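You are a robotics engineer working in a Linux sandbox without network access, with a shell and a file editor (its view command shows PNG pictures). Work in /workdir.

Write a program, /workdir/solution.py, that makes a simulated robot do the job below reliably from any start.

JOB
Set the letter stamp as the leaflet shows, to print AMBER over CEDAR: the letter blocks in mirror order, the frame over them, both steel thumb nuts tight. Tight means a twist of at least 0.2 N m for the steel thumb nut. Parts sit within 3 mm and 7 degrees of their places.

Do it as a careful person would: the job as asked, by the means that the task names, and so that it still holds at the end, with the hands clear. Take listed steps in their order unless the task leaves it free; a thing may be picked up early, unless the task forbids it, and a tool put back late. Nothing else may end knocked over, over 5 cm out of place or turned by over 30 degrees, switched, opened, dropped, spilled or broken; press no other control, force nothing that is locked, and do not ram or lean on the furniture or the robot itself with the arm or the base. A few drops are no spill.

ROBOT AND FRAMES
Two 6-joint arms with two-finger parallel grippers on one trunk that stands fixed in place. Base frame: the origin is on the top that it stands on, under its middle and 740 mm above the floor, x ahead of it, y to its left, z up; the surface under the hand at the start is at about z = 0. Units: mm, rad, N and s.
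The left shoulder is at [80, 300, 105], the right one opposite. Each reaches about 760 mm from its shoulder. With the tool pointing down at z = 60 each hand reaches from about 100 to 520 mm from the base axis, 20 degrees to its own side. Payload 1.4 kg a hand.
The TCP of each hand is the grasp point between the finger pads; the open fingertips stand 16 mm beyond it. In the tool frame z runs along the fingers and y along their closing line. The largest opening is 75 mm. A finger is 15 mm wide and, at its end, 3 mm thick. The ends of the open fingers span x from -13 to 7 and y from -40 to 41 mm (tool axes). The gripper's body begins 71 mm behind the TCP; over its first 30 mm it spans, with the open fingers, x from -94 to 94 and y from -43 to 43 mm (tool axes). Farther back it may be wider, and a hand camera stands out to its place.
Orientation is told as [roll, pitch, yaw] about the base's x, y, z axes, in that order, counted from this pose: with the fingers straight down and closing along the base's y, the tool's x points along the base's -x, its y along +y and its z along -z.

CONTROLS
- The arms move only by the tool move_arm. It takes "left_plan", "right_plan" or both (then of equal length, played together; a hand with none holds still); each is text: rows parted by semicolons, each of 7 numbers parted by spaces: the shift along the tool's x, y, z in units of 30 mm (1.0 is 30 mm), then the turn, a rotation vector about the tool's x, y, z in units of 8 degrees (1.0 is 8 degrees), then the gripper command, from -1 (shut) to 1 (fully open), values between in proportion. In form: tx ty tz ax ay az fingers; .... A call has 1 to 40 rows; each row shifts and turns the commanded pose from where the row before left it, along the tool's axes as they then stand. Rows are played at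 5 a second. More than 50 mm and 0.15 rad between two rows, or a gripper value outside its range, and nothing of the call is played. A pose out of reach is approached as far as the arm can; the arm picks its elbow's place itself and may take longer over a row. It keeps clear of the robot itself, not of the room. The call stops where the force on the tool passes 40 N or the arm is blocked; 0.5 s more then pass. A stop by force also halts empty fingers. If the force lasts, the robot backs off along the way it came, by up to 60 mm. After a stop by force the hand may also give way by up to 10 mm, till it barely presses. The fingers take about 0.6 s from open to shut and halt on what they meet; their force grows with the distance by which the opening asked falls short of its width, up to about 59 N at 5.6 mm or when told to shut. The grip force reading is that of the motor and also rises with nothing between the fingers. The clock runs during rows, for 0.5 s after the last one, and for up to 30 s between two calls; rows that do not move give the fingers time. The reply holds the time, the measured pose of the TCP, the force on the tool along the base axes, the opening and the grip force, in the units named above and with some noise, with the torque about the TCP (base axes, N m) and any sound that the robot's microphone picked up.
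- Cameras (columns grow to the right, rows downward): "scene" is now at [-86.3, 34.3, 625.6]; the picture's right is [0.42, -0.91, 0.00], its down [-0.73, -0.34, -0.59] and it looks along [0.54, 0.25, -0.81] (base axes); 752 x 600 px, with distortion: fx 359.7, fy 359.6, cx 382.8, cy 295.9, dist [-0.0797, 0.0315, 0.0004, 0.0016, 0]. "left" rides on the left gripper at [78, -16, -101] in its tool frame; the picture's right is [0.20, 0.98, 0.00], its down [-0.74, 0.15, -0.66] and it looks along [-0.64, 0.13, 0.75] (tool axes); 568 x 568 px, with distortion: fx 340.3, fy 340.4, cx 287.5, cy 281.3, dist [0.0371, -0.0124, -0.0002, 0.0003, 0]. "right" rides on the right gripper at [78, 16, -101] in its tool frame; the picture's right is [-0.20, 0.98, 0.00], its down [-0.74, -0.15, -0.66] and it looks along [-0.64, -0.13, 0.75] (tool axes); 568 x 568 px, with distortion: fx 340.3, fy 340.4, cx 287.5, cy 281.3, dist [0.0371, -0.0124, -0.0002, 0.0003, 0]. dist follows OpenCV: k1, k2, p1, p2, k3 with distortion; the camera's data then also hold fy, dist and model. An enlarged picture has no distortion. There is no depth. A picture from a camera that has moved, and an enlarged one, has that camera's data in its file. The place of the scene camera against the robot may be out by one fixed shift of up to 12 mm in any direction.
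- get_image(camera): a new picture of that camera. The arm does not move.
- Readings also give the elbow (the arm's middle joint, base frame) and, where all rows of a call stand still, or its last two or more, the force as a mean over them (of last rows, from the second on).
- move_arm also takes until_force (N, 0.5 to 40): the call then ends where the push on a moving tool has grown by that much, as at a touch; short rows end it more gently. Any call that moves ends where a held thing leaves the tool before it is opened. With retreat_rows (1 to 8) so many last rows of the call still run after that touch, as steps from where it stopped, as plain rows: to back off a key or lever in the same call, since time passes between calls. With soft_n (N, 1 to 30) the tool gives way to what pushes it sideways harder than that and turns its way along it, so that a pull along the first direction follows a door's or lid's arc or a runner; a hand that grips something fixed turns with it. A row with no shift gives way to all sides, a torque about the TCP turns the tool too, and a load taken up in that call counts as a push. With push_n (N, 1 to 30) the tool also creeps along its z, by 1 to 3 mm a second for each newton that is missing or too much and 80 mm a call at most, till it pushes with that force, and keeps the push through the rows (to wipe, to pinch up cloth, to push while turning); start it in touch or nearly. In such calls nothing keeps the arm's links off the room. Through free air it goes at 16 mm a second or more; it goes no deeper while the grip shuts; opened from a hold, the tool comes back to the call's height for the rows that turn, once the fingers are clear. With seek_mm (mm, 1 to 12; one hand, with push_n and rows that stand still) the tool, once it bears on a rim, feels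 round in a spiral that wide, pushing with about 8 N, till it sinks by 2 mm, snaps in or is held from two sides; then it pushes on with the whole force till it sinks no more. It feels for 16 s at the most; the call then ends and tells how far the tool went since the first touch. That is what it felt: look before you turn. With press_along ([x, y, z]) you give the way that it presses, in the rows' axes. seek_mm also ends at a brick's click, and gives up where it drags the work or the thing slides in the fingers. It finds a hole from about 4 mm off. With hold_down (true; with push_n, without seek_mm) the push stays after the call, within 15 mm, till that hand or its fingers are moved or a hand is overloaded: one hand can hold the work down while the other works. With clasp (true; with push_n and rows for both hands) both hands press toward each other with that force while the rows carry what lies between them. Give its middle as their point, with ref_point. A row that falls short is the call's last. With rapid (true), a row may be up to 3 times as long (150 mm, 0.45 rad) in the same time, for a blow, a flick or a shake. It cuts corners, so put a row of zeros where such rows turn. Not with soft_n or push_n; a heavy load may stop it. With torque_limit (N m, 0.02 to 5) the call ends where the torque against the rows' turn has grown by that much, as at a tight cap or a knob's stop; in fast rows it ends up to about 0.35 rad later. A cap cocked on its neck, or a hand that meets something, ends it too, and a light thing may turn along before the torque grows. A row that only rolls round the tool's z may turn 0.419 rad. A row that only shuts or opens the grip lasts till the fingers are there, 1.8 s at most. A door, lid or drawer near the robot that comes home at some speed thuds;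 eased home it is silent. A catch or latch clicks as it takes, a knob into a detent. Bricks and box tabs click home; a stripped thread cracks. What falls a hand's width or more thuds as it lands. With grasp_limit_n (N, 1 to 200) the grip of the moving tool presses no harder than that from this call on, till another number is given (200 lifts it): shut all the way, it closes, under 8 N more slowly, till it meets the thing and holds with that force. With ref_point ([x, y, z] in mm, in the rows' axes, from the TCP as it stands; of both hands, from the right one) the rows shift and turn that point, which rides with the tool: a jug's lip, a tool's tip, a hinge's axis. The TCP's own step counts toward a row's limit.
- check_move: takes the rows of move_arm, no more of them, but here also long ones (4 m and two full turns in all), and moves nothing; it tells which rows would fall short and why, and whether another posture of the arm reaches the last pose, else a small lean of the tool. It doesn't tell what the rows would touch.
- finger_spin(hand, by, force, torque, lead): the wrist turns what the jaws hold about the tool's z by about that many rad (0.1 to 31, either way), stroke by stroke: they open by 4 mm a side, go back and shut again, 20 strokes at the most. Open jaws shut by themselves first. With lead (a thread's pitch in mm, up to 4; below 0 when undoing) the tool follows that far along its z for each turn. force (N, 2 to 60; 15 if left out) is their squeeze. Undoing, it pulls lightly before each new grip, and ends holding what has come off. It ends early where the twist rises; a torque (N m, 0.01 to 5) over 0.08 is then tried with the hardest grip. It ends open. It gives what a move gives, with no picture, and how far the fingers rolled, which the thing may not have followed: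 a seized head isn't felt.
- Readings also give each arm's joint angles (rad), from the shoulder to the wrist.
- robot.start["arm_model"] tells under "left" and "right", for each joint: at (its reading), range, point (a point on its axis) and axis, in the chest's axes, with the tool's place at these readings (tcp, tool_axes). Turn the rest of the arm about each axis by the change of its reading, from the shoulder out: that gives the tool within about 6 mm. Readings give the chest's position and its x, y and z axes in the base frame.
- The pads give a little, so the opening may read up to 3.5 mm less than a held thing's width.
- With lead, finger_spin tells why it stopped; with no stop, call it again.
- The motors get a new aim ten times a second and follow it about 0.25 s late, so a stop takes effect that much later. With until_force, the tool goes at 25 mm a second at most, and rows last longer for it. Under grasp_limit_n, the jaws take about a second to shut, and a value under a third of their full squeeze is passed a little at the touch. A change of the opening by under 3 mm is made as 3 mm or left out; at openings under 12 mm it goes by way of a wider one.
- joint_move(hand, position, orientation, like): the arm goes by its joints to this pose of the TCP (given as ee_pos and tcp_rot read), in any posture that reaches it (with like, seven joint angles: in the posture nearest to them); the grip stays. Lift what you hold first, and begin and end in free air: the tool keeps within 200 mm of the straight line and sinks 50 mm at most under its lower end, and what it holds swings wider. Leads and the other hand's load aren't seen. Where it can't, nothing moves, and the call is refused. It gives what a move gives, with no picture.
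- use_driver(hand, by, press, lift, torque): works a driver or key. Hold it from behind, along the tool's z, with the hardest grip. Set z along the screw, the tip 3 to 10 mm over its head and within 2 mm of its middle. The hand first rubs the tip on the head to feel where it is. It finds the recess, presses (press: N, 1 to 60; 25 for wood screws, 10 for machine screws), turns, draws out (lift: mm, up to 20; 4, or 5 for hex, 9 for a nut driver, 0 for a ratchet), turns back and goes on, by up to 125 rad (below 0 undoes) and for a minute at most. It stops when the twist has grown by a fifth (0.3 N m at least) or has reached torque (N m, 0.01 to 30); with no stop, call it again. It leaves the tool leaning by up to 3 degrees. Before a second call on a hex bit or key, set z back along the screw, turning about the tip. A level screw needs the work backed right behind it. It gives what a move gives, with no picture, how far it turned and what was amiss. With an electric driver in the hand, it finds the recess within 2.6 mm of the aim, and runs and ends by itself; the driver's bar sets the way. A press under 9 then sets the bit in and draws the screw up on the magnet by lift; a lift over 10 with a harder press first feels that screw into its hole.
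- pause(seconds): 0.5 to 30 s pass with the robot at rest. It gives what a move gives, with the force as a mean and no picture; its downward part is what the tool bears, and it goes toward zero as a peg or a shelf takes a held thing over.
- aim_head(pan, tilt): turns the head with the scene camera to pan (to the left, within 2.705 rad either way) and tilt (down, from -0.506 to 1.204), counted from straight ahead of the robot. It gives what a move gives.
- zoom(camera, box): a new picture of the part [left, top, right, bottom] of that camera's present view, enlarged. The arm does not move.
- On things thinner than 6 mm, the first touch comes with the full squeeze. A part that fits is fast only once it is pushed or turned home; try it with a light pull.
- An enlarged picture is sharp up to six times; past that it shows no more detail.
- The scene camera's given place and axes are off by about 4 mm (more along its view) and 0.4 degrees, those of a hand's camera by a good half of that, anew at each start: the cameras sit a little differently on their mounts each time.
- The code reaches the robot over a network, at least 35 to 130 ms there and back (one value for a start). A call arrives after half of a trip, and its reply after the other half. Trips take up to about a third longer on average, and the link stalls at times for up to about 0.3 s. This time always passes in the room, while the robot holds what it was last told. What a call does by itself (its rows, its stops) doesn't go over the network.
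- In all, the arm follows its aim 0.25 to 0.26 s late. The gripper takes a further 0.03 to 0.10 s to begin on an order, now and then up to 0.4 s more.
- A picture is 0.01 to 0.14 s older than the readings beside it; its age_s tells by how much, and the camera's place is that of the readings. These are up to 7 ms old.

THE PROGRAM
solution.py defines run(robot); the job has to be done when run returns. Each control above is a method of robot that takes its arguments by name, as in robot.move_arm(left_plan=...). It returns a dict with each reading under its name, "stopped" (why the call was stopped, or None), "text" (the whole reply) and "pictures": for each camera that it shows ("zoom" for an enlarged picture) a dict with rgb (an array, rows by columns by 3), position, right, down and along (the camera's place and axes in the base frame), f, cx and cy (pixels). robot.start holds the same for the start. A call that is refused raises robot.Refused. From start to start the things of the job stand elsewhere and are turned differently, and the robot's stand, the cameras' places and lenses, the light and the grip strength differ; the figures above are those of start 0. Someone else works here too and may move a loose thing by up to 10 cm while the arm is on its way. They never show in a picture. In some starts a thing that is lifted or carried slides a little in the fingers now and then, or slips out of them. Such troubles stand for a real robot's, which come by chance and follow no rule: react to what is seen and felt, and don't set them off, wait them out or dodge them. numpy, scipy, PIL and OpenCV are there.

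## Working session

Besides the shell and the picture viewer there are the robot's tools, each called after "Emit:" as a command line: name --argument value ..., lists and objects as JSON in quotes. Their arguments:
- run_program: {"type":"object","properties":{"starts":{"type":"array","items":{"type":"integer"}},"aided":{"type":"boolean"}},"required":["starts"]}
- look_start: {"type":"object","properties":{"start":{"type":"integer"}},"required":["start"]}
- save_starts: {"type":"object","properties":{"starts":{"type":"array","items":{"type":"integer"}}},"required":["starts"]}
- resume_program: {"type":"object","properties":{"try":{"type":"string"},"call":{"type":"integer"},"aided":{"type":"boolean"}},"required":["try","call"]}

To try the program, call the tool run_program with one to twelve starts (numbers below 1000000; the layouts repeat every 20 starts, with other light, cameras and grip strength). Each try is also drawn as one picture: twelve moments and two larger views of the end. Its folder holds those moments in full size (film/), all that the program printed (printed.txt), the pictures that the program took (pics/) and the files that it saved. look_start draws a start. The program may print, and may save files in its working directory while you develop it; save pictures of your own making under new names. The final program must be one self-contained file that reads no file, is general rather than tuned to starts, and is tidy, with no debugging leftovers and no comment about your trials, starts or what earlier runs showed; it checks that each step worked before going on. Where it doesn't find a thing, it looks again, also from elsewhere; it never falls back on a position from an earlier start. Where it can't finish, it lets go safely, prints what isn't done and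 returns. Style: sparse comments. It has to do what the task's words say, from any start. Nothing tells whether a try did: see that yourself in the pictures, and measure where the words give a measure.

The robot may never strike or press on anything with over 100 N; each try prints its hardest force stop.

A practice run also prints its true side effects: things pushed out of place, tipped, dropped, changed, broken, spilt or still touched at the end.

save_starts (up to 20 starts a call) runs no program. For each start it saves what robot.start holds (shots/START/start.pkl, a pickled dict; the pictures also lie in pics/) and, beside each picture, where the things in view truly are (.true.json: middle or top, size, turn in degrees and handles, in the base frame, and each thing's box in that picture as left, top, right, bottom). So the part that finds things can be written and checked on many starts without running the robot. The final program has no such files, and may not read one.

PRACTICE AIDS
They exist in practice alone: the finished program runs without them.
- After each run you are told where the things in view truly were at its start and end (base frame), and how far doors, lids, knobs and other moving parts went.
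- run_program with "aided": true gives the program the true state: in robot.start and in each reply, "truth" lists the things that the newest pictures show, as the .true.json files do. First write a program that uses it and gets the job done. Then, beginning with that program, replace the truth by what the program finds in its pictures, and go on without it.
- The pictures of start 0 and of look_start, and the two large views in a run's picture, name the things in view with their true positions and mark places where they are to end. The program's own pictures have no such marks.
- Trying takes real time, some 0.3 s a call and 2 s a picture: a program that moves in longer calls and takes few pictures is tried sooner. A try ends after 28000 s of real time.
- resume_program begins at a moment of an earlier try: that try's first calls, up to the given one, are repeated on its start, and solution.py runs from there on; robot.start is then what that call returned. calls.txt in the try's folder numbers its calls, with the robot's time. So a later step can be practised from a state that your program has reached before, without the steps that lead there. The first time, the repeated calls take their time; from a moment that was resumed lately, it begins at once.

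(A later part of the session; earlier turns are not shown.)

```bash
cd /workdir && cat src/e_world.py
```

```text
# ---------------------------------------------------------------- the things on the table

class Landmark:
    """The tray or the holder: it lies flat, and the parts on it tell the cameras where they are."""

    def __init__(self, belief, name, shape, half, colour, pitch):
        self.belief, self.name, self.shape, self.half = belief, name, shape, half
        self.colour, self.pitch = colour, pitch
        self.block, self.known = belief.add([0, 0, 0]), False

    @property
    def T(self):
        x, y, yaw = self.belief.x[self.block]
        return flat(x, y, 0, yaw)

    def put(self, T, spread=10.):
        self.belief.loosen(self.block, [spread, spread, rad(.3 * spread)], 0.)
        self.belief.x[self.block] = T[0, 3], T[1, 3], yaw_of(T)

    def corners(self, height, margin=0.):
        x, y = np.add(self.half, margin)
        return apply(self.T, box_corners((-x, -y, 0), (x, y, height)))

    def outside(self, point):
        """How far a point lies beyond its outline."""
        return max(abs(apply(inv(self.T), point)[:2]) - self.half)


def label(name):
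    return 'letter ' + name if name in LETTERS else name


def kind(name):
    return 'letter' if name in LETTERS else name.split()[-1]


class Part:
    """A letter block, the frame or a nut. It goes with its base: a landmark or a hand."""

    def __init__(self, name, T, base, seat=None, eye=None):
        self.name, self.shape, self.seat = name, SHAPES[name], seat
        self.label = label(name)
        self.base, self.local = base, inv(base.T) @ T
        self.home, self.gripped, self.eye = None, None, eye

    @property
    def T(self):
        return self.base.T @ self.local

    def put(self, T, base=None):
        self.base = base or self.base
        self.local = inv(self.base.T) @ T

    def square(self):
        """The pads have centred the part between them and turned it to their faces."""
        R = self.local[:3, :3]
        if kind(self.name) == 'nut':
            face = np.cross(R[:, 2], np.cross((0, 1, 0), R[:, 2]))
        else:
            face = R[:, np.argmax(abs(R[1]))]
        self.local = pose(self.local[:3, 3] * (1, 0, 1), turn(np.cross(face, (0, np.sign(face[1]), 0))) @ R)

    def slid(self):
        d = gap(self.local, self.gripped)
        return norm(d[:3]) + 10 * norm(d[3:])


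def best_fit(name, view, starts, covariance, others, prior=None):
    """The best fit of one part by itself, from some poses."""
    scale = view.f[0] / view.local(starts[0][:3, 3])[2]
    reach, spacing = (1.3, 1.6) if name in LETTERS else (3., 2.5)
    return max((fit_edges(SHAPES[name], T, [view], covariance, reach, others, prior, max(5., spacing * scale))
                for T in starts), key=lambda fit: fit.support * min(1., fit.count / 15))


def frame_aslant(view, guess, level, others):
    """The best fit of a frame that leans on something: from a guess, or from a level pose with one end raised."""
    starts = [level @ pose((x, 0, 0), turn((0, math.copysign(slope, x), 0))) @ pose((-x, 0, 0))
              for x in (-FRAME_HALF[0], FRAME_HALF[0]) for slope in (.1, .2)]
    starts += [level, guess] + search_edges(FRAME, [guess], view, 12, others, keep=1)
    for _ in range(4):
        fit = best_fit('frame', view, starts, doubt((3, 3, 4, .08, .05, .04), guess), others)
        starts = [fit.T]
    return fit


def distinct(found):
    """Of some scores and poses, the best at each place, best first."""
    best = []
    for score, T in sorted(found, key=lambda one: -one[0]):
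        if all(norm(T[:3, 3] - U[:3, 3]) > 10 for _, U in best):
            best.append((score, T))
    return best


class World:
    def __init__(self, robot):
        self.robot, self.belief = robot, Belief()
        self.head = Head(robot, self.belief)
        self.hands = [Hand(robot, self.belief, side) for side in ('left', 'right')]
        self.tray = Landmark(self.belief, 'tray', TRAY, TRAY_HALF, 'wood', TRAY_PITCH)
        self.holder = Landmark(self.belief, 'holder', HOLDER, HOLDER_HALF, 'brass', PITCH)
        self.parts, self.oriented, self.lettered = [], False, False
        self.clutter, self.leaflet = {}, None
        self.spares, self.upset, self.awkward = {}, False, []

    def loose(self, name):
        return [p for p in self.parts if p.name == name and p.seat is None]

    def seated(self, seat):
        return next((p for p in self.parts if p.seat == seat), None)

    def held(self):
        return next((p for p in self.parts if p.base in self.hands), None)

    def fallen(self):
        return [p for p in self.parts if p.name in FALLEN]

    def wanted(self):
        """The names of the parts to keep track of: the spare letters too, once something has fallen."""
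        return [name for name, _ in SEATS] + list(self.spares) * self.upset

    def missing(self):
        names = collections.Counter(self.wanted()) - collections.Counter(p.name for p in self.parts)
        fallen = collections.Counter(kind(p.name) for p in self.fallen())
        return collections.Counter(map(kind, names.elements())) - fallen

    def strays(self):
        """The spare letters that a fall has put out of their places."""
        gaps = {p.name: gap(p.T, self.tray.T @ self.spares[p.name]) for p in self.parts if p.name in self.spares}
        return [name for name in self.spares if self.upset
                and (name not in gaps or norm(gaps[name][:2]) > 30 or abs(gaps[name][5]) > .4)]

    def nearest(self, point):
        return min((self.tray, self.holder), key=lambda mark: mark.outside(point))

    def ground(self, point):
        return RIM if self.holder.outside(point) < 0 else TRAY_FLOOR if self.tray.outside(point) < 0 else 0.

    def around(self, *things):
        """All that may hide some things."""
        return Shape.joined([(t.shape, t.T) for t in self.parts + [self.holder] if t not in things])

    def obstacles(self, but):
        fixed = [(RAIL_BARS, self.tray.T @ pose((*RAILS_AT, 0))), (STUDS, self.holder.T), (TABLE, np.eye(4))]
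        return Shape.joined(fixed + [(t.shape, t.T) for t in self.parts + [self.holder, self.tray] if t is not but])

    # following what is known

    def sight(self, eye, view, mark, without=None):
        """Lays a landmark and its parts on a picture, and learns from that where the camera and the landmark are."""
        members = [p for p in self.parts if p.base is mark and p is not without and p.name not in FALLEN]
        shape = Shape.joined([(mark.shape, np.eye(4))] + [(p.shape, p.local) for p in members])
        L, others = mark.T, self.around(mark, *members)
        carry = np.eye(6)
        carry[:3, 3:] = np.cross(np.eye(3), L[:3, 3] - eye.T[:3, 3]).T
        C = np.zeros((6, len(self.belief.x)))
        C[:, eye.block] = -carry @ eye.basis()
        C[[0, 1, 5], mark.block] = np.eye(3)

        def covariance():
            return C @ self.belief.P @ C.T + doubt([.1] * 3 + [rad(.05)] * 3)

        def search():
            lean = 1.5 * max(spread[3:5])
            for tilt in ((0, 0), (lean, 0), (-lean, 0), (0, lean), (0, -lean))[:5 if lean > rad(1.5) else 1]:
                poses = variants(nudged(L, np.r_[0, 0, 0, tilt, 0]), steps(2 * spread[5], rad(3)),
                                 steps(1.5 * spread[2], norm(view.local(L[:3, 3])) / 25))
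                yield from search_edges(shape, poses, view, 12 + 3 * max(spread[:2]), others, mark.colour)

        def fitted(U, slack, reach=4.5, spacing=12):
            S = covariance() + doubt(slack)
            fit = fit_edges(shape, U, [view], S, reach, others, L, spacing)
            for _ in range(4 if fit.support < .9 else 0):
                again = fit_edges(shape, fit.T, [view], S, reach * 4 / 3, others, L, spacing)
                if again.support < fit.support + .01:
                    break
                fit = again
            fit.pull = (fit.information + np.linalg.inv(S)) @ gap(fit.T, L)
            return fit

        def legible(U):
            read = [p.shape.likeness(view, U @ p.local) for p in members if p.name in LETTERS]
            return sum(read) / max(8, np.count_nonzero(read))

        def peered(U):
            """Little but the letters shows through a held frame; these are matched by light and dark first."""
            poses = (U @ pose((x, y, 0)) for x in steps(4.8, .8) for y in steps(2.4, .8))
            return fitted(max(poses, key=legible), [1.5] * 3 + [.005] * 3, .6, view.f[0] / 57)

        def merit(fit):
            if mark is self.holder:
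                return fit.support
            return fit.support + shape.match(view, fit.T, mark.colour, others) + legible(fit.T)

        def moved():
            return np.linalg.solve(fit.information + np.linalg.inv(covariance()), fit.pull)

        spread, fit = np.sqrt(np.diag(covariance())), None
        veiled = mark is self.holder and any(p.base is eye and mark.outside(p.T[:3, 3]) < -10
                                             for p in self.loose('frame'))
        eye.place(view)
        for box in FRAME.boxes if veiled else ():
            view.cover(apply(self.held().T, box_corners(*box)), 1)
        if veiled and max(spread[:3]) < 3:
            fit = peered(L)
        elif max(spread[:3]) < 2.5:
            fit, free = fitted(L, [0] * 6), fitted(L, [3] * 3 + [.012] * 3)
            fit = free if free.support > fit.support + .015 else fit
        if not fit or fit.support < (.66 if veiled else .76) or fit.count < 25:
            bar = max(.7, fit.support + .08) if fit else .7
            for U in search():
                other = peered(U) if veiled else fitted(U, (3, 3, 2, .005, .005, .02))
                if other.count > 25 and other.support > bar and shape.match(view, other.T, mark.colour, others) > .62:
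                    fit, bar = other, other.support
                if bar > .85:
                    break
        if not fit or fit.count < (12 if fit.support > .9 else 25):
            return None
        if fit.support < .9 and not veiled and (mark is self.holder or max(spread[:2]) > 8):
            # A row of pockets or letters also fits fairly well one place off.
            other = max((fitted(fit.T @ pose((side * mark.pitch, 0, 0)), (15, 15, 8, .015, .015, .02))
                         for side in (-1, 1)), key=merit)
            fit = other if merit(other) > merit(fit) + .05 and other.count > .7 * fit.count else fit
        if fit.support < (.55 if shape.match(view, fit.T, mark.colour, others) > .9 else .66):
            return None
        surprise = gap(fit.T, L)
        if surprise @ np.linalg.solve(covariance(), moved()) > 25:
            self.belief.loosen(mark.block, abs(surprise[[0, 1, 5]]) * (norm(surprise[:2]) > 4) + (.3, .3, .002))
            if eye in self.hands:
                self.belief.loosen(eye.play, np.minimum(abs(surprise), [3] * 3 + [.015] * 3))
        self.belief.learn(C, covariance(), moved(), fit.information)
        eye.place(view)
        if fit.support < .85 and not veiled:
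            self.adjust(members, view)
        return fit

    def adjust(self, parts, view):
        """Parts have some play where they stand: lays each on the picture by itself."""
        for part in parts:
            covariance = doubt((.6, .6, .02, 1e-4, 1e-4, 1e-4 if part.name == 'nut' else .01))
            fit = best_fit(part.name, view, [part.T], covariance, self.around(part))
            if fit.count > 25 and fit.support > .85:
                part.put(fit.T)

    def in_hand(self, part, view, standing=False):
        """Measures how a held part sits between the fingers. It may have slid along the pads, or been pushed
        aside by them where it still stands."""
        name, tool, others = part.name, part.base.T, self.around(part)
        step = 1.5 if name in LETTERS else 3.
        if name in FALLEN:
            starts = [shifted(part.T, x * tool[:3, 0]) for x in steps(3, step)]
            fit = best_fit(name, view, starts, doubt((1.5, .2, 1, .004, .1, .004), tool), others)
        elif standing:
            covariance = doubt((1, 1, .15, .003, .003, 1e-4 if name == 'nut' else .01), part.T)
            fit = best_fit(name, view, [shifted(part.T, x * tool[:3, 0]) for x in steps(3, step)], covariance, others)
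        else:
            fit = best_fit(name, view, [part.T], doubt((.4, .15, .4, .004, .012, .004), tool), others)
        if fit.support < .82 and not standing:
            pads = pose((0, 0, TIP - 5))
            starts = [tool @ pads @ pose((x, 0, z), turn((0, angle, 0))) @ inv(pads) @ part.local for x, z, angle in
                      itertools.product(steps(7, step), (0,) if name in LETTERS else steps(4, 4), steps(.2, .1))]
            other = best_fit(name, view, starts, doubt((1.5, .2, 1.5, .004, .04, .004), tool), others)
            for _ in range(3):
                other = best_fit(name, view, [other.T], doubt((3, .2, 3, .004, .1, .004), tool), others, part.T)
            if other.support > fit.support + .1:
                fit = other
        if fit.support > .55:
            part.put(fit.T)
        elif name not in FALLEN:
            raise Trouble('the %s is not seen in the hand' % part.label)
        return fit

    def check_seat(self, seat, view):
        """Looks whether its part sits in a seat of the holder, and notes what it finds.
        The frame and the nuts may still be some way up their studs."""
        name, T = SEATS[seat][0], self.holder.T @ SEATS[seat][1]
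        self.parts = [p for p in self.parts if p.seat != seat]
        rises, spread, bar, slack = {'nut': ((0, 2.5, 5, 7.5), (.2, .2, 2, .01, .01, 1e-4), .6, 3),
                                     'frame': ((0, 3, 6), (.5, .5, 1.5, .01, .01, .005), .7, 4)
                                     }.get(name, ((0,), (.4, .4, 1, .01, .01, .02), .85, 3))
        shape = SHAPES[name]
        fit = best_fit(name, view, [shifted(T, z * UP) for z in rises], doubt(spread, T), self.around())
        rise = np.clip(gap(fit.T, T)[2], 0, rises[-1])
        astray = abs(apply(fit.T, shape.edges) - apply(T, shape.edges) - rise * UP).max()
        if name in LETTERS and shape.likeness(view, fit.T) > .5:
            bar = .7
        if fit.support > bar and fit.count > 12 and astray < slack:
            self.parts.append(Part(name, shifted(T, rise * UP * (rise > 2.5 or name == 'nut')), self.holder, seat))
        return fit

    # finding things

    def rests(self, name, T, eye):
        """The poses in which a part looks as at T and has something under it."""
        ray = eye - apply(T, (0, 0, SHAPES[name].top))
        on_holder = (RIM, *{'frame': (STUD_TOP,), 'nut': (NUT_SEAT,)}.get(name, (NUT_SEAT, RIM - POCKET_DEPTH)))
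        for z in (0., TRAY_FLOOR, RAILS, *on_holder):
            U = shifted(T, ray * (z - T[2, 3]) / ray[2])
            if self.holder.outside(U[:3, 3]) < 0:
                levels = on_holder
            elif name == 'frame' and max(abs(apply(inv(self.tray.T), U[:3, 3])[:2] - RAILS_AT) - (45, 35)) < 0:
                levels = (RAILS,)
            else:
< truncated lines 307-364 >
..., or the frame over it; a nut on a stud is not loose."""
        if kind(name) == 'nut' and STUDS.distance(apply(inv(self.holder.T), T[None, :3, 3]) * (1, 1, 0)) < 6:
            return True
        for part in self.parts:
            d, near = apply(inv(part.T), T[:3, 3]), within + 7 * ('nut' in (name, part.name))
            if part.name == 'frame' != name:
                if name not in LETTERS and d[2] < 0 and max(abs(d[:2]) - FRAME_HALF) < 0:
                    return True
            elif norm(gap(part.T, T)[:2]) < near and (name != 'frame' or part.name == name):
                return True
        return False

    def tumbled(self, name, view, middle, half, part=None):
        """Scores and poses of fallen parts, any way up, within half mm of a point. They lie on the ground,
        or else on the line of sight along which the part given was seen before."""
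        shape, eye, others, props = FALLEN[name], view.T[:3, 3], self.around(part), self.obstacles(part)
        colour = 'cream' if kind(name) == 'letter' else 'steel'
        near, beside = (view.centred(middle, half + 20, 1.5) for _ in range(2))
        for other in self.parts:
            if other is not part and other.name != 'frame':
                near.cover(apply(other.T, other.shape.edges.reshape(-1, 3) * .8 + (0, 0, 2)), 0)
        beside.free &= near.free
        beside.cover(self.holder.corners(RIM), 0)
        leaning, level = doubt((2, 2, .5, .2, .2, .2)), doubt((2, 2, 1, .01, .01, .2))
        if part:
            sight = (middle - part.eye) / norm(middle - part.eye)
            leaning[:3, :3] = 1.2 ** 2 * np.eye(3) + 15 ** 2 * np.outer(sight, sight)

        def placed(T, grounded):
            ray = (T[:3, 3] - eye) / norm(T[:3, 3] - eye)
            if grounded:
                return shifted(T, ray * (self.ground(T[:3, 3]) - apply(T, shape.edges)[..., 2].min()) / ray[2])
            weight = np.linalg.solve(leaning[:3, :3], ray)
            return shifted(T, ray * (weight @ (middle - T[:3, 3])) / (weight @ ray))

        def propped(T):
            P = apply(T, np.r_[shape.spots[:, :3], shape.edges[:, 0]])
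            return self.holder.outside(T[:3, 3]) < 0 or props.distance(P[P[:, 2] > self.ground(T[:3, 3]) + 4.5]) < 4

        def fitted(T, covariance):
            anchor = middle if part and covariance is leaning else T[:3, 3]
            fit = best_fit(name, view, [T], covariance, others, pose(anchor, T[:3, :3]))
            if fit.support > .55:
                fit = best_fit(name, view, [fit.T], covariance, others, pose(anchor, fit.T[:3, :3]))
            match = shape.match(view, fit.T, colour, others)
            free = near.shows(near.project(apply(fit.T, shape.spots[:, :3]))).mean()
            contrast = max(shape.stands_out(near, fit.T), shape.stands_out(beside, fit.T))
            score = (fit.support + .5 * contrast + .25 * (match + dark_end(name, view, fit.T)) + .2 * free
                     + .002 * min(fit.count, 70) + (.1 if covariance is level else 0 if propped(fit.T) else -.3) - .75)
            return score * (fit.count > (22 if part else 35) and match > .45), fit.T

        found, tried, poses = [], [], [pose(middle, R) for R in ATTITUDES[name]]
        for picture in (near, beside)[:2 if beside.free.mean() < near.free.mean() - .03 else 1]:
            for T in search_edges(shape, poses, picture, half, None, colour, 2, 250, 1 if part else 4):
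                T = placed(T, not part)
                if (sum(norm(T[:3, 3] - p) < 8 for p in tried) < (25 if part else 7) and self.in_the_open(T[:3, 3])
                        and (part or not self.taken(name, T, 9))):
                    tried.append(T[:3, 3])
                    found.append(fitted(T, leaning))
        for score, T in distinct(found)[:3]:
            if score > .5:
                found += [fitted(placed(pose(T[:3, 3], R), True), level) for R in RESTING[name]]
            if score > .5 and kind(name) == 'nut':
                found += [fitted(placed(pose(T[:3, 3], R), not part), leaning) for R in ATTITUDES[name]]
        return [(score, T) for score, T in distinct(found) if score > (.92 if part else 1.)]

    def gather_fallen(self, views):
        """Looks for what is still missing in any pose, in some pictures of places."""
        for name in (name for name in FALLEN if kind(name) in self.missing()):
            found = [(score - .05 * self.failures(T) - max(0., self.nearest(T[:3, 3]).outside(T[:3, 3]) - 80) / 800,
                      T, view.T[:3, 3])
                     for view, middle in views for score, T in self.tumbled(name, view, middle, 95)]
            for score, T, eye in sorted(found, key=lambda one: -one[0]):
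                if score > .95 and kind(name) in self.missing() and not self.taken(name, T, 12):
                    self.parts.append(Part(name, T, self.nearest(T[:3, 3]), eye=eye))
                    self.upset = True

    def failures(self, T):
        """How often a hand came for a part at T in vain."""
        return sum(norm((p - T[:3, 3])[:2]) < 15 for p in self.awkward)

    def find(self, part, view):
        """Measures a loose part anew from close by, and reads it again if it is a letter."""
        name, top = part.name, apply(part.T, (0, 0, part.shape.top))
        guesses = [(name, part.T)]
        if name in FALLEN:
            starts = search_edges(part.shape, [part.T], view, 8, self.around(part), keep=2) + [part.T]
            starts = [pose(T[:3, 3], part.T[:3, :3]) for T in starts]
            fit = best_fit(name, view, starts, doubt((2, 2, .5, .005, .005, .03)), self.around(part), part.T)
            found = (name, fit.T if fit.support > .6 else part.T) if fit.support > .4 else None
        else:
            for place in letter_guesses(view, top, 6, 2.)[:1] if name in LETTERS else ():
                guesses = place + guesses + [(name, pose(place[0][1][:3, 3], part.T[:3, :3]))]
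            if name == 'nut':
                guesses += [(name, T) for T in outline_guesses(NUT, view, top, 8, (0,), 1)]
            found = self.identify(guesses, view, part) or self.identify([(name, part.T)], view, part)
        if not found or found[0] != name:
            raise Trouble('the %s is not where it was' % part.label)
        part.put(found[1])

    def patch(self, view, mark):
        """The likeliest pose of a landmark, by its colour alone."""
        cell, half, level = 4., mark.half, mark.shape.top / 2
        X, Y = np.meshgrid(np.arange(-40, 680, cell), np.arange(-520, 520, cell))
        uv = view.project(np.stack([X, Y, X * 0 + level], -1))
        seen = np.where(view.shows(uv), view.sample(view.colour(mark.colour), uv), -1).astype(np.float32)
        reach = np.arange(-(half[0] + 50) // cell, (half[0] + 50) // cell + 1) * cell
        A, B = np.meshgrid(reach, reach)
        best, anchor = (-1., None), (int(np.argmin(abs(reach))),) * 2
        for yaw in np.radians(np.arange(-180, 0, 3)):
            out = np.maximum(abs(A * math.cos(yaw) + B * math.sin(yaw)) - half[0],
                             abs(B * math.cos(yaw) - A * math.sin(yaw)) - half[1])
            inside, edge, outside = out < 0, (out < 0) & (out > -14), (out > 4) & (out < 18)
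            kernel = inside / inside.sum() + edge / edge.sum() - outside / outside.sum()
            score = cv2.filter2D(seen, -1, kernel, anchor=anchor, borderType=cv2.BORDER_REPLICATE)
            i = np.unravel_index(score.argmax(), score.shape)
            best = max(best, (score[i], flat(X[i], Y[i], 0, yaw)), key=lambda b: b[0])
        return best[1]

    def locate(self, mark, wide):
        """Finds a landmark with the scene camera, near where it was or else anywhere; gives an enlarged picture."""
        before, anywhere = mark.T, self.patch(wide, mark)
        if mark.known and abs(gap(anywhere, before)[5]) > math.pi / 2:
            anywhere = anywhere @ flat(0, 0, 0, math.pi)
        guesses = ((before, 5), (anywhere, 10), (before, 35)) if mark.known else ((anywhere, 10), (anywhere, 30))
        for T, spread in guesses:
            mark.put(T, spread)
            view = self.head.zoom(mark.corners(30), 2.5 * spread)
            if self.sight(self.head, view, mark):
                self.oriented &= mark is self.tray or norm(gap(mark.T, before)[:2]) < 5
                mark.known = True
                return view
        mark.put(before)
        raise Trouble('the %s is not in sight' % mark.name)

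    def orient(self, view):
        """Turns the holder's axes so that its red strip is in front, if the picture shows a long side well."""
        T = self.holder.T
        eye = apply(inv(T), view.T[:3, 3])
        side = math.copysign(1, eye[1])
        P = np.array([(x, side * 36.1, z) for x in np.linspace(-25, 25, 11) for z in (11.5, 13, 14.5)])
        P = P[HOLDER.visible(P, view, T, Shape.joined([(p.shape, p.T) for p in self.parts + [self.tray]]))]
        facing = (abs(eye[1]) - 36) / norm(eye)
        if len(P) > 12 and facing > .1:
            uv = view.project(apply(T, P))
            red, brass = ((view.sample(view.colour(name), uv) > 0).mean() for name in ('red', 'brass'))
            self.oriented = red > .5 or (brass > .8 and facing > .25)
            if self.oriented and (side > 0) == (red > .5):
                self.belief.x[self.holder.block.start + 2] += math.pi

    def check_seats(self, view):
        """Once all the letters have been seen in their pockets, the frame may hide them."""
        for seat in range(10 * self.lettered, len(SEATS)):
            self.check_seat(seat, view)
        self.lettered = all(map(self.seated, range(10)))

    def tiles(self):
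        """Places to look at: the tray and the holder first, then the table round them."""
        first = list(apply(self.tray.T, [(-80, 0, 20), (80, 0, 20)])) + [apply(self.holder.T, (0, 0, 20))]
        rest = [np.array([x, y, 20.]) for x in range(130, 600, 150) for y in range(-375, 400, 150)]
        return first + sorted(rest, key=lambda p: min(self.tray.outside(p), self.holder.outside(p)))

    def survey(self, pan, tilt):
        """Finds everything anew with the scene camera."""
        wide = self.head.aim(pan, tilt)
        self.parts = [p for p in self.parts if p.seat is not None or p is self.held()]
        self.locate(self.tray, wide)
        if self.leaflet is None:
            self.leaflet = self.tray.T @ pose((0, 100, 0))
        view = self.locate(self.holder, wide)
        if not self.oriented:
            self.orient(view)
        self.check_seats(view)
        views = []
        for i, middle in enumerate(self.tiles()):
            if (i < 2 or self.missing() and (i < 3 or not self.fallen())) and wide.shows(wide.project(middle), 30):
                views.append((self.head.zoom(middle[None], 120), middle))
                self.gather(*views[-1], 95)
            if i > 1 and views:
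                self.gather_fallen(views)
                views = []
        if not self.spares:
            self.spares = {p.name: p.local for p in self.parts
                           if p.base is self.tray and p.name in LETTERS and p.name not in self.wanted()}
        self.map_clutter(self.head.place(wide))

    def map_clutter(self, view):
        """Takes every outline outside the job's things for the top of something low, and of something tall.
        For each height it maps how far a place is from these things."""
        for mark in (self.tray, self.holder):
            view.cover(mark.corners(45, 4), 3)
        for part in self.parts:
            view.cover(apply(part.T, part.shape.edges.reshape(-1, 3)), 6)
        tone = cv2.GaussianBlur(view.tone, (0, 0), .8)
        slopes = [cv2.Sobel(tone, cv2.CV_32F, *o, scale=1 / 8) for o in ((1, 0), (0, 1))]
        steep = np.linalg.norm(np.concatenate(slopes, 2), axis=2)
        v, u = np.nonzero((steep > .06) & (view.free > 0))
        for z in (LOW, TALL):
            P = view.on_level(np.c_[u, v], z)
            local, filled = apply(inv(self.tray.T), P), np.zeros((MAP_SIZE, MAP_SIZE), np.uint8)
            filled[map_cells(P[(local[:, 1] < 0) | (abs(local[:, 0]) > 165)])] = 1
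            filled = cv2.morphologyEx(filled, cv2.MORPH_CLOSE, cv2.getStructuringElement(cv2.MORPH_ELLIPSE, (5, 5)))
            _, labels, stats, _ = cv2.connectedComponentsWithStats(filled)
            filled &= stats[labels, cv2.CC_STAT_AREA] > 5
            outside, inside = (cv2.distanceTransform(a, cv2.DIST_L2, 5) for a in (1 - filled, filled))
            self.clutter[z] = (outside - inside) * MAP_CELL

    def off_clutter(self, P):
        """How far the points P stay from the clutter, beside or above it; below 0 they are in it."""
        return min(np.maximum(beside[map_cells(P)], P[:, 2] - z + 8).min() for z, beside in self.clutter.items())

    def before_leaflet(self, P):
        """How far points lie in front of the leaflet, which leans back behind the tray."""
        P = apply(inv(self.leaflet), P)
        return .2 * P[..., 2] - P[..., 1]

    def before_robot(self, P):
        """How far points lie from the robot's trunk and the feet of its arms."""
        posts = ((-15, 0, 40), *((*hand.chain.point[0, :2], 60) for hand in self.hands))
        return np.min([np.hypot(P[..., 0] - x, P[..., 1] - y) - r for x, y, r in posts], 0)

    def in_the_open(self, point):
        return self.before_leaflet(point) > 12 and self.before_robot(point) > 45

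    def clearance(self, T, obstacles=None):
        """Roughly how far the gripper's bulk stays from the table's things, the leaflet and the robot.
        It has to stay above the things of the job, unless these are given as obstacles."""
        P = apply(T, GRIPPER if obstacles is None else UNDERSIDE)
        room = min(P[:, 2].min() - 48 if obstacles is None else 4 * obstacles.distance(P) - 32,
                   self.before_leaflet(P).min(), self.before_robot(P).min())
        if room < -15:
            return -math.inf
        apart = self.off_clutter(P)
        return min(room, apart, 2.5 * apart - 7.5 if obstacles is None else 4 * apart - 40)


def map_cells(P):
    return tuple(np.clip(np.rint(P[:, :2] / MAP_CELL) + MAP_SIZE // 2, 0, MAP_SIZE - 1).astype(int).T)


LOW, TALL, MAP_CELL, MAP_SIZE = 32., 104., 4., 400
FINGER = np.concatenate([np.linspace((x0, y0, TIP), (x1, y1, -14), 8)
                         for x0, x1 in ((-5.7, -26.5), (.8, -9), (7.3, 7.9)) for y0, y1 in ((0, 0), (2.5, 6.8))])
GRIPPER = np.array([(x, s * y, z) for s in (-1, 1) for x, y, z in
                    ((-100, 0, -52), (-100, 48, -58), (-45, 48, -58), (12, 48, -58), (-60, 25, -45), (55, 30, -85),
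                     (96, 38, -80), (96, 0, -80), (100, 38, -125), (-90, 45, -160), (5, 45, -160))], float)
UNDERSIDE = np.concatenate([GRIPPER] + [np.linspace(a, b, 6) * (1, s, 1) for s in (-1, 1) for a, b in (
    ((-100, 0, -52), (-100, 48, -58)), ((96, 0, -80), (96, 38, -80)), ((-100, 48, -58), (12, 48, -58)),
    ((-70, 0, -56), (-70, 48, -56)), ((70, 0, -85), (70, 35, -85)), ((-27, 16, -14), (-60, 25, -45)))])
```

```bash
cd /workdir && cat src/d_hand.py && cat devlog.py && cat x22.py
```

```text
# ---------------------------------------------------------------- what is believed, the cameras and the hands

class Trouble(Exception):
    """A step didn't work."""


class Belief:
    """One Kalman filter over the errors of arms and cameras and the places of tray and holder."""

    def __init__(self):
        self.x, self.P = np.zeros(0), np.zeros((0, 0))

    def add(self, spread):
        block = slice(len(self.x), len(self.x) + len(spread))
        self.x = np.r_[self.x, np.zeros(len(spread))]
        self.P = np.pad(self.P, (0, len(spread)))
        self.loosen(block, spread)
        return block

    def loosen(self, block, spread, keep=1.):
        self.x[block] *= keep
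        self.P[block] *= keep
        self.P[:, block] *= keep
        self.P[block, block] += np.diag(np.square(spread))

    def learn(self, C, S, moved, information):
        """Takes in a fit that moved a pose whose error is C x, with the covariance S before the fit."""
        gain = self.P @ C.T @ np.linalg.inv(S)
        self.x += gain @ moved
        self.P -= gain @ (S - np.linalg.inv(np.linalg.inv(S) + information)) @ gain.T


class Head:
    """The scene camera."""

    def __init__(self, robot, belief):
        self.robot, self.belief = robot, belief
        self.block = belief.add([8, 8, 8] + [rad(.5)] * 3)
        self.wide = None

    @property
    def T(self):
        return nudged(self.wide.given, self.belief.x[self.block])

    def basis(self):
        return np.eye(6)

    def place(self, view):
        view.T = nudged(view.given, self.belief.x[self.block])
        return view

    def aim(self, pan, tilt):
        self.robot.aim_head(pan=pan, tilt=tilt)
        self.robot.pause(seconds=.5)
        self.belief.loosen(self.block, [1, 1, 1] + [rad(.1)] * 3)
        return self.picture()

    def picture(self):
        self.wide = View(self.robot.get_image(camera='scene')['pictures']['scene'])
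        self.wide.balance()
        return self.place(self.wide)

    def zoom(self, points, margin):
        """An enlarged picture of some points and margin mm around them."""
        wide = self.place(self.wide)
        uv = wide.project(points)
        middle = (uv.min(0) + uv.max(0)) / 2
        half = np.ptp(uv, axis=0) / 2 + margin * wide.f / wide.local(points)[:, 2].mean()
        half = np.array([1.25, 1.]) * min(280., max(half[0] / 1.25, half[1], 40.))
        middle = np.clip(middle, half, (wide.w, wide.h) - half)
        box = [int(v) for v in (*(middle - half), *(middle + half))]
        return self.place(View(self.robot.zoom(camera='scene', box=box)['pictures']['zoom'], wide.cast))


class Hand:
    """One arm with its gripper and camera. Poses called M are as the arm reads them, those called T are true."""

    PLAY = np.array([1., 1., .8, rad(.3), rad(.3), rad(.3)])
    ERRORS = np.r_[[rad(2.2)] * 6, [rad(.7)] * 4, [1.] * 3, PLAY]

    def __init__(self, robot, belief, side):
        start = robot.start
        self.robot, self.belief, self.side = robot, belief, side
        self.chain = Chain(start['arm_model'][side], pose(start['chest position'], np.array(start['chest axes']).T))
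        self.block = belief.add(self.ERRORS)
        self.play = slice(self.block.stop - 6, self.block.stop)
        self.note(start)
        self.aim, self.opening = self.M, 75.
        self.lenses, self.mount, self.cast, self.visited = {}, np.eye(4), (0, 0), []

    def note(self, reply):
        self.reply = reply
        turned = Rotation.from_euler('xyz', reply[self.side + '_tcp_rot']).as_matrix()
        self.M = pose(reply[self.side + '_ee_pos'], turned @ TOOL_DOWN)
        self.width, self.push = reply[self.side + '_width'], reply[self.side + '_wrist_force'][2]

    def basis(self, M=None):
        """How the true pose depends on joint offsets, sag under the hand's weight, the arm's foot and play."""
        M = self.M if M is None else M
        J = self.chain.forward(self.chain.solve(M)[0])[1]
        lever = J[2] + np.cross(J[3:].T, M[:3, :3] @ (-25, 0, -120))[:, 2]
        return np.c_[J, J[:, 1:5] * lever[1:5] / (300, 300, 100, 100), np.eye(6)[:, :3], np.eye(6)]

    def true(self, M):
        return nudged(M, self.basis(M) @ self.belief.x[self.block])

    @property
    def T(self):
        return self.true(self.M)

    def command(self, T):
        """The pose to ask for so that the hand truly gets to T."""
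        M = T
        for _ in range(2):
            M = nudged(M, gap(T, self.true(M)))
        return M

    def knows(self, T):
        """Whether it has looked from about that pose before, so that its errors there are known."""
        return any(norm(gap(U, T) / (150, 150, 999, 1.1, 1.1, 1.1)) < 1 for U in self.visited)

    def forget(self):
        self.belief.loosen(self.block, self.ERRORS, 0.)
        self.visited = []

    # pictures

    def place(self, view):
        view.T = self.T @ self.mount @ self.lenses[view.lens]
        return view

    def picture(self, lens='wide'):
        if lens == 'wide':
            view = View(self.robot.get_image(camera=self.side)['pictures'][self.side])
            self.cast = view.balance(GRIPPER_IN_VIEW)
        else:
            view = View(self.robot.zoom(camera=self.side, box=CLOSE_UP)['pictures']['zoom'], self.cast)
        view.lens = lens
        self.M = view.given @ inv(self.lenses.setdefault(lens, inv(self.M) @ view.given))
        view.T = self.mount @ self.lenses[lens]
        for hull in finger_hulls(self.width):
            view.cover(hull, .55 * view.f[0] / 140)
        self.visited.append(self.T)
        return self.place(view)

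    def find_fingers(self):
        """Sets the camera's place on the gripper by where it sees the open fingers."""
        view = View(self.robot.get_image(camera=self.side)['pictures'][self.side])
        view.T = self.lenses.setdefault('wide', inv(self.M) @ view.given)
        shape, covariance = finger_shape(self.width), doubt([2.5] * 3 + [rad(.2)] * 3)
        guesses = [pose(U[:3, 3]) for U in search_edges(shape, [np.eye(4)], view, 9, keep=2)] + [np.eye(4)]
        fit = max((fit_edges(shape, U, [view], covariance, 5, prior=np.eye(4), spacing=7) for U in guesses),
                  key=lambda f: f.support)
        if fit.support > .75:
            self.mount = inv(fit.T)
        return fit.support > .75

    # moves

    def run(self, poses, openings=None, rest=0, **options):
        """Plays one row for each pose. Returns why it stopped early, if it did."""
        poses = list(poses) or [self.aim]
        openings = [self.opening] * len(poses) if openings is None else list(openings)
        poses = [self.chain.nearest(M) for M in poses]
        steps = [(M, opening) for start, end, opening in zip([self.aim] + poses, poses, openings)
                 for M in self.line(end, 45, start)] + [(poses[-1], openings[-1])] * rest
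        before, stopped = self.M, None
        for first in range(0, len(steps), 40):
            rows = []
            for M, self.opening in steps[first:first + 40]:
                step, self.aim = inv(self.aim) @ M, M
                rows.append((*step[:3, 3] / 30, *turn_vector(step) / rad(8), self.opening / 37.5 - 1))
            plan = ';'.join(' '.join('%.5f' % v for v in row) for row in rows)
            self.note(self.robot.move_arm(**{self.side + '_plan': plan}, **options))
            stopped, short = self.reply['stopped'], 'out of reach' in self.reply['text']
            if short and norm(gap(self.M, self.aim) * (1, 1, 1, 100, 100, 100)) > 20:
                stopped = stopped or 'out of reach'
            if stopped or short:
                self.aim = self.M
            if stopped:
                break
        self.moved(before)
        return stopped

    def moved(self, before):
        d = gap(self.M, before)
        keep = math.exp(-(norm(d[:3]) + 100 * norm(d[3:]) + 8) / 150)
        self.belief.loosen(self.play, self.PLAY * math.sqrt(1 - keep ** 2), keep)

    def line(self, M, step=12., start=None, least=1):
        """Poses along the straight way to M."""
        start = self.aim if start is None else start
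        d = gap(M, start)
        n = max(least, math.ceil(max(norm(d[:3]) / step, norm(d[3:]) / min(.145, step / 100))))
        return [nudged(start, d * (i + 1) / n) for i in range(n)]

    def reachable(self, M):
        """M, leant outward as far as the arm needs."""
        axis = np.cross(np.r_[M[:2, 3] - self.chain.point[0, :2], 0], UP)
        for lean in np.radians(np.arange(0, 62, 2.)):
            leant = nudged(M, np.r_[0, 0, 0, axis / norm(axis) * lean])
            if self.chain.solve(leant)[1] > .04:
                return leant
        return M

    def polar(self, M):
        """A pose as bearing, distance and height from the arm's foot, then lean and roll from that bearing."""
        d = M[:2, 3] - self.chain.point[0, :2]
        bearing = math.atan2(d[1], d[0])
        R = turn(-bearing * UP) @ M[:3, :3]
        lean = np.cross(-UP, R[:, 2])
        lean *= math.atan2(norm(lean), -R[2, 2]) / max(norm(lean), 1e-9)
        return np.array([bearing, norm(d), M[2, 3], lean[0], lean[1], hand_yaw(turn(-lean) @ R)])

    def unpolar(self, bearing, distance, z, lean_x, lean_y, roll):
        local = pose((distance, 0, z), turn((lean_x, lean_y, 0)) @ turn(roll * UP) @ TOOL_DOWN)
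        return flat(*self.chain.point[0, :2], 0, bearing) @ local

    def way(self, M, height):
        """Poses up to a height, round the arm's foot and down to M."""
        a, b = self.polar(self.aim), self.polar(M)
        top = (0, 0, 1, 0, 0, 0)
        corners = [a, a + np.multiply(top, max(0, height - a[2])), b + np.multiply(top, max(0, height - b[2])), b]
        poses = [self.aim]
        for (p, q), step in zip(zip(corners, corners[1:]), (14, 28, 18)):
            n = math.ceil(norm((q - p) * (p[1], 1, 1, 250, 250, 220)) / step * 1.3)
            for t in np.arange(1, n + 1) / max(n, 1):
                eased = t - .3 * math.sin(2 * math.pi * t) / (2 * math.pi)
                poses += self.line(self.reachable(self.unpolar(*(p + (q - p) * eased))), 40, poses[-1])
        return poses[1:]

    def wind_up(self, M, start, rise):
        """Poses that come down on M with the slack of the gears always taken up the same way."""
        above = shifted(M, rise * UP)
        q = self.chain.solve(above)[0]
        wound = nudged(above, self.chain.forward(q)[1] @ np.radians(WIND_UP))
        return (self.line(wound, 10, start, 2) + [wound] + self.line(above, 10, wound, 3) + [above]
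                + self.line(M, 6, above))

    def come_to(self, M, rise, height=None):
        """Comes down on M from rise mm above it; with a height, from afar and at that height."""
        if height is None:
            poses = self.line(shifted(self.aim, rise * UP), 10)
        else:
            poses = self.way(shifted(M, rise * UP), height)
        self.check(self.run(poses + self.wind_up(M, (poses or [self.aim])[-1], rise), rest=2))

    def slide(self, d, step=6., rest=0):
        self.check(self.run(self.line(shifted(self.aim, d), step), rest=rest))

    def check(self, stopped):
        if stopped:
            raise Trouble('the %s hand stopped: %s' % (self.side, stopped))

    def set_opening(self, opening, step=75.):
        start = self.width if self.opening < self.width else self.opening
        n = max(1, math.ceil(abs(opening - start) / step))
        openings = np.linspace(start, opening, n + 1)[1:]
        self.run([self.aim] * n, openings, rest=1)

    def grip(self, width):
        """Shuts the fingers gently on something of about that width; tells whether they hold it."""
        openings = list(np.arange(self.opening - 3.1, width - 7, -3.1)) + [0.]
        self.run([self.aim] * len(openings), openings, rest=1)
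        return self.holds(width)

    def holds(self, width):
        return width - 4.2 < self.width < width + 1.2


CLOSE_UP, GRIPPER_IN_VIEW = [137, 80, 437, 380], np.s_[440:540, 150:400]
WIND_UP = (1., 0, 0, 0, 2.1, 2.5)


import pickle, time as _time
np.set_printoptions(precision=2,suppress=True,linewidth=200)
_LOG=open('dev.txt','w')
def D(*a): _p(*a,file=_LOG,flush=True)
_p=print
def print(*a,**k):
    _p(*[str(x)[:110] for x in a],**k); D('PRINT',_n(),*a)
U6=np.array([1,1,1,57.3,57.3,57.3])
ARM_MODEL={'left': {'at': [0.00419, 0.43459, 0.0, 1.26693, 1.43484, 1.56573, 0.00855], 'range': [[-2.58309, 3.01942], [-1.53589, 2.05949], [0.0, 0.0], [0.03491, 3.05433], [-1.53589, 1.53589], [0.03491, 3.10669], [-2.05949, 2.05949]], 'point': [[60.0, 300.0, -40.9], [80.0, 299.9, 0.0], [80.0, 299.9, 0.0], [191.2, 299.4, 239.5], [441.9, 298.4, 267.0], [481.8, 298.2, 193.2], [442.5, 298.2, 157.7]], 'axis': [[0.0, 0.0, -1.0], [0.0042, 1.0, 0.0], [0.0, 0.0, 0.0], [0.0042, 1.0, 0.0], [0.0042, 1.0, 0.0], [1.0, -0.0042, 0.0052], [-0.0051, 0.005, 1.0]], 'slides': [False, False, False, False, False, False, False], 'tcp': [399.1, 297.4, 26.5], 'tool_axes': [[-1.0, -0.0045, -0.0051], [-0.0044, 1.0, -0.0051], [0.0051, -0.005, -1.0]]}, 'right': {'at': [0.00384, 0.43406, 0.0, 1.27077, 1.43292, 1.56661, 0.00803], 'range': [[-2.58309, 3.01942], [-1.53589, 2.05949], [0.0, 0.0], [0.03491, 3.05433], [-1.53589, 1.53589], [0.03491, 3.10669], [-2.05949, 2.05949]], 'point': [[60.0, -300.0, -40.9], [80.0, -299.9, 0.0], [80.0, -299.9, 0.0], [191.0, -299.5, 239.6], [441.8, -298.5, 266.3], [481.6, -298.3, 192.4], [442.3, -298.4, 157.0]], 'axis': [[0.0, 0.0, 1.0], [-0.0039, 1.0, 0.0], [0.0, 0.0, 0.0], [-0.0039, 1.0, 0.0], [-0.0039, 1.0, 0.0], [-1.0, -0.0039, -0.0038], [0.0037, 0.0042, -1.0]], 'slides': [False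, False, False, False, False, False, False], 'tcp': [398.7, -297.6, 25.8], 'tool_axes': [[-1.0, 0.0042, -0.0037], [0.0042, 1.0, 0.0043], [0.0037, 0.0042, -1.0]]}}
class Logged:
    def __init__(s,robot):
        s._r=robot; s.start=dict({'arm_model':ARM_MODEL},**robot.start); s.Refused=robot.Refused; s.log=[('start',{},s.strip(robot.start))]; s.pics=0
    def strip(s,r):
        r=dict(r); r['pictures']={c:{k:v for k,v in p.items() if k!='rgb'} for c,p in r.get('pictures',{}).items()}
        return r
    def __getattr__(s,n):
        def f(**k):
            try: r=getattr(s._r,n)(**k)
            except s._r.Refused as e:
                s.log.append((n,k,{'refused':str(e)})); D('REFUSED',n,e); raise
            s.log.append((n,k,s.strip(r)))
            if r.get('pictures'): s.pics+=1
            if r.get('stopped') or 'out of reach' in r['text']: D('  STOP',len(s.log)-1,r.get('stopped'),r['text'][:150].replace('\n',' | '))
            for line in r['text'].split('\n'):
                if 'sound' in line.lower() or 'heard' in line.lower(): D('  HEARD',len(s.log)-1,line)
            return r
        return f
_R=[None]; _FITS=[]
def _n(): return len(_R[0].log)-1
def _wrap(cls,name,after):
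    old=getattr(cls,name,None)
    if old is None: return
    def new(self,*a,**k):
        r=old(self,*a,**k); after(self,r,*a,**k); return r
    setattr(cls,name,new)
_sight=World.sight
def sight(self,eye,view,mark,without=None):
    L=mark.T; V=eye.place(view).T; t=_time.process_time(); r=_sight(self,eye,view,mark,without)
    D('  [%d] sight'%_n(),getattr(eye,'side','head'),mark.name,None if r is None else (gap(r.T,L)*U6,round(r.support,2),r.count),round(_time.process_time()-t,1))
    _FITS.append((_n(),view.T,view.lens,getattr(eye,'width',None),[(p.name,p.T) for p in self.parts+[self.holder,self.tray]],eye.T))
    return r
World.sight=sight
def _note(self,view,hand,extra=()):
    if _FITS and _FITS[-1][0]==_n(): _FITS.pop()
    _FITS.append((_n(),view.T,view.lens,getattr(hand,'width',None),[(p.name,p.T) for p in self.parts+[self.holder,self.tray]],getattr(hand,'T',None)))
def _inh(self,r,part,view,standing=False):
    D('  [%d] in_hand'%_n(),part.name,'standing' if standing else '',gap(part.local,part.gripped)*U6,round(r.support,2),r.count); _note(self,view,part.base)
_wrap(World,'in_hand',_inh)
def _seat(self,r,seat,view):
    ok=self.seated(seat) is not None
    if ok or r.support>.55 or view.lens=='close': D('  [%d] seat'%_n(),seat,SEATS[seat][0],ok,gap(r.T,self.holder.T@SEATS[seat][1])*U6,round(r.support,2),r.count,round(SHAPES[SEATS[seat][0]].likeness(view,r.T),2) if seat<10 else '')
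_wrap(World,'check_seat',_seat)
_find=World.find
def find(self,part,view):
    T=part.T; t=_time.process_time(); _find(self,part,view); D('  [%d] find'%_n(),part.name,gap(part.T,T)*U6,round(_time.process_time()-t,1))
World.find=find
def _gather(self,r,view,*a):
    D('  [%d] gather'%_n(),''.join(p.name if len(p.name)==1 else '?' if p.name in FALLEN else p.name[0] for p in self.parts),dict(self.missing())); _note(self,view,None)
_wrap(World,'gather',_gather)
def _survey(self,r,*a):
    D('  survey',' '.join('%s(%.1f,%.1f,%.1f,%.0f)'%(p.name,*p.T[:3,3],deg(yaw_of(p.T))) for p in self.parts+[self.holder,self.tray]))
_wrap(World,'survey',_survey)
def tilt_of(T): return math.acos(min(1., max(-1., T[2, 2])))
_IN=[None]
def _ran(s,r,poses,openings=None,rest=0,**o):
    f=s.reply[s.side+'_wrist_force']; t=s.reply[s.side+'_torque'][2]
    if 'torque_limit' in o: D('  [%d] stroke'%_n(),str(r)[:30],f,t,s.width)
    elif _IN[0]=='tighten' and rest==2 and len(poses)==1: D('  [%d] twist'%_n(),t)
    elif _IN[0]=='lay_down' and rest==2: D('  [%d] touch'%_n(),f[2])
_wrap(Hand,'run',_ran)
def _slid(s,r,d,step=6.,rest=0):
    if _IN[0]=='insert' and step==1.5 and np.ndim(d) and not isinstance(d,np.ndarray): D('   try',_n(),s.reply[s.side+'_wrist_force'])
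_wrap(Hand,'slide',_slid)
def _inside(name):
    old=getattr(Job,name)
    def new(self,*a,**k):
        _IN[0]=name
        try: return old(self,*a,**k)
        finally: _IN[0]=None
    setattr(Job,name,new)
for _k in ('insert','tighten','lay_down'): _inside(_k)
_route=Planner.route
_take=Job.take
def take(self,hand,part,grip):
    D('TAKE',_n(),part.name,hand.side,'lean %.0f'%deg(math.acos(-grip.T[2,2]))); _take(self,hand,part,grip)
Job.take=take
_sd=Job.set_down
def set_down(self,part,*a):
    D('DOWN',_n(),part.name,'slid %.1f'%part.slid()); _sd(self,part,*a)
Job.set_down=set_down
def _tum(s,r,name,view,middle,half,part=None):
    r=r[0] if r else (0,None)
    if r[0] or part: D('  [%d] tumbled'%_n(),name,round(r[0],2),None if r[1] is None else (r[1][:3,3],round(deg(tilt_of(r[1])))))
    if part and r[1] is not None: _FITS.append((_n(),view.T,view.lens,_FITS[-1][3],[(p.name,r[1] if p is part else p.T) for p in s.parts+[s.holder,s.tray]],_FITS[-1][5]))
_wrap(World,'tumbled',_tum)
_wrap(Planner,'righting',lambda s,r,part,b:D('RIGHT',_n(),part.name,*([] if not r.hand else [r.hand.side,'cost %.1f'%r.cost,'w',r.grip.width,'phi',r.grip.lean,'pick',(part.T@r.grip.T)[2,:3],'put',(r.goal@r.grip.T)[2,:3],'at',r.goal[:3,3],'tilt %.0f'%deg(tilt_of(r.goal))])))
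_wrap(Job,'leave',lambda s,r,part,*a:D('SET',_n(),part.name))
_wrap(Job,'tighten',lambda s,r,*a:D('TIGHT',_n()))
_wrap(World,'orient',lambda s,r,v:D('  [%d] orient'%_n(),s.oriented,deg(yaw_of(s.holder.T))))
_wrap(Job,'settle',lambda s,r,*a,**k:D('  [%d] settled'%_n(),r*U6))
_wrap(Hand,'find_fingers',lambda s,r:D('fingers',s.side,r,gap(s.mount,np.eye(4))*U6))
_wrap(Hand,'grip',lambda s,r,*a,**k:D('  [%d] grip'%_n(),s.width,r))
_run=run
def run(robot):
    r=_R[0]=Logged(robot)
    try: _run(r)
    finally:
        pickle.dump(r.log,open('log.pkl','wb')); pickle.dump(_FITS,open('fits.pkl','wb'))
        _p('calls',len(r.log),'pics',r.pics)

class _Enough(BaseException): pass
_cs=World.check_seats
def _cs2(self,view):
    if PRESEAT and self.oriented and not self.lettered:
        self.parts=[p for p in self.parts if p.seat is None]+[Part(SEATS[s][0], self.holder.T@SEATS[s][1], self.holder, s) for s in range(10)]; self.lettered=True
    _cs(self,view)
World.check_seats=_cs2
_sv=World.survey
def _sv2(self,*a):
    _sv(self,*a)
World.survey=_sv2
_lv=Job.leave; _left=[0]
def _lv2(self,*a):
    _lv(self,*a); _left[0]+=1
    if _left[0]>=ENOUGH: raise _Enough
Job.leave=_lv2
_run3=run
def run(robot):
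    try: _run3(robot)
    except _Enough: _p('enough')
PRESEAT,ENOUGH=True,1
```

```bash
cd /workdir && grep -n "NUT_SEAT\|FRAME_TOP\|^RIM\|STUD_TOP" src/*.py | head -40; cat ed.py; cat build.sh; cat sm.sh; cat /tmp/nz.py; cat /tmp/pf.py
```

```text
src/c_parts.py:6:PITCH, RIM, POCKET_DEPTH, STUD_X, STUD_TOP = 15.63, 21., 9., 64., 40.
src/c_parts.py:10:FRAME_TOP, FRAME_HALF, FRAME_BAR = 5.5, (78.05, 29.65), 8.85
src/c_parts.py:11:NUT_RADIUS, BOSS_RADIUS, NUT_BOSS, NUT_TOP, NUT_LEAD, NUT_SEAT = 12.2, 7.3, 4., 15.2, 6.5, 27.2
src/c_parts.py:145:        edges += circle(x, 0, 3, STUD_TOP, 8)
src/c_parts.py:148:    return Shape(edges, [((-82, -36, 5), (82, 36, RIM))], [(x, 0, 3, RIM, STUD_TOP) for x in (-STUD_X, STUD_X)], spots)
src/c_parts.py:152:    (x, y), z = FRAME_HALF, FRAME_TOP
src/c_parts.py:250:STUDS = Shape(boxes=[((x - 4, -4, 0), (x + 4, 4, STUD_TOP)) for x in (-STUD_X, STUD_X)])
src/c_parts.py:259:SEATS += [('frame', flat(0, 0, RIM + .4, 0))] + [('nut', flat(x, 0, NUT_SEAT, 0)) for x in (-STUD_X, STUD_X)]
src/e_world.py:299:        on_holder = (RIM, *{'frame': (STUD_TOP,), 'nut': (NUT_SEAT,)}.get(name, (NUT_SEAT, RIM - POCKET_DEPTH)))
src/g_job.py:281:        part = self.mount('frame', [flat(0, 0, STUD_TOP, yaw) for yaw in (0, math.pi)], grips, grips, 8, .7, 30)
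src/g_job.py:295:            above = flat(0, 0, RIM + FRAME_TOP + 18, 0) @ leg.grip.T
src/g_job.py:302:        entries = [flat(SEATS[seat][1][0, 3], 0, STUD_TOP, yaw) for yaw in np.radians(np.arange(0, 360, 30))]
src/g_job.py:362:            elif nut.T[2, 3] < NUT_SEAT + 2.5:
def edit(p,*pairs):
    s=open(p).read()
    for a,b in pairs:
        assert s.count(a)==1,(p,a,s.count(a))
        s=s.replace(a,b)
    open(p,'w').write(s)
def between(p,a,b):
    s=open(p).read(); i=s.index(a); return s[i:s.index(b,i)]
#!/bin/sh
cd /workdir; cat src/*.py > solution.py
if [ "$1" != final ]; then cat devlog.py "$@" >> solution.py; fi
python -c "import ast;ast.parse(open('solution.py').read())"
#!/bin/sh
for r in "$@"; do echo; printf "== $r "; awk '/^   try/{n++} /^TAKE/{printf "%s",substr($4,1,1)} /^DOWN/{printf "{down %s %s %s}",$2,$3,$5; n=0} /^SET/{printf "%s%s ",$3,(n>1?"(" n ")":""); n=0} /\] stroke/{printf "."} /^TIGHT/{printf "T "} /^RIGHT/{printf "<up %s %s>",$2,$4} /^PRINT|STOP|HEARD|REFUSED/{print "\n   " substr($0,1,110)}' runs/$r/dev.txt; done; echo
import pickle,sys,glob,re,numpy as np
for run in sys.argv[1:]:
    F=pickle.load(open('runs/%s/fits.pkl'%run,'rb')); t=open('runs/%s/dev.txt'%run).read()
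    S=[(int(m[1]),m[2]!='None') for m in re.finditer(r'\[(\d+)\] stroke (\w+)',t)]
    out=[]
    for i,st in S:
        f=[f for f in F if f[0]<i][-1]
        if f[5] is None: continue
        n=min((T for n,T in f[4] if n=='nut'),key=lambda T:np.linalg.norm((T[:3,3]-f[5][:3,3])[:2]))
        out.append('%.1f%s'%(n[2,3]-27.2,'!'*st))
    print(run[-2:],' '.join(out))
import pickle,sys,glob,re,numpy as np
for d in sorted(glob.glob('runs/04[7-9]*')+glob.glob('runs/05[01]*')):
    t=open(d+'/dev.txt').read(); log=pickle.load(open(d+'/log.pkl','rb'))
    S=[int(m[1]) for m in re.finditer(r'^SET (\d+) frame',t,re.M)]
    if len(S)<2: continue
    def seat(i):
        m=re.search(r'\[%d\] seat 10 frame \w+ \[(.*?)\]'%i,t); return np.round(np.array(m[1].split(),float)[2:5],1)
    a,b=S[-2:]
    side='left' if 'left_plan' in log[b-3][1] else 'right'
    print(d[-2:],seat(a),'->',seat(b),'force',log[b-3][2][side+'_wrist_force'][2], 'later',[np.round(np.array(m.split(),float)[2],1) for m in re.findall(r'seat 10 frame \w+ \[(.*?)\]',t[t.index('SET %d frame'%b):])])
```

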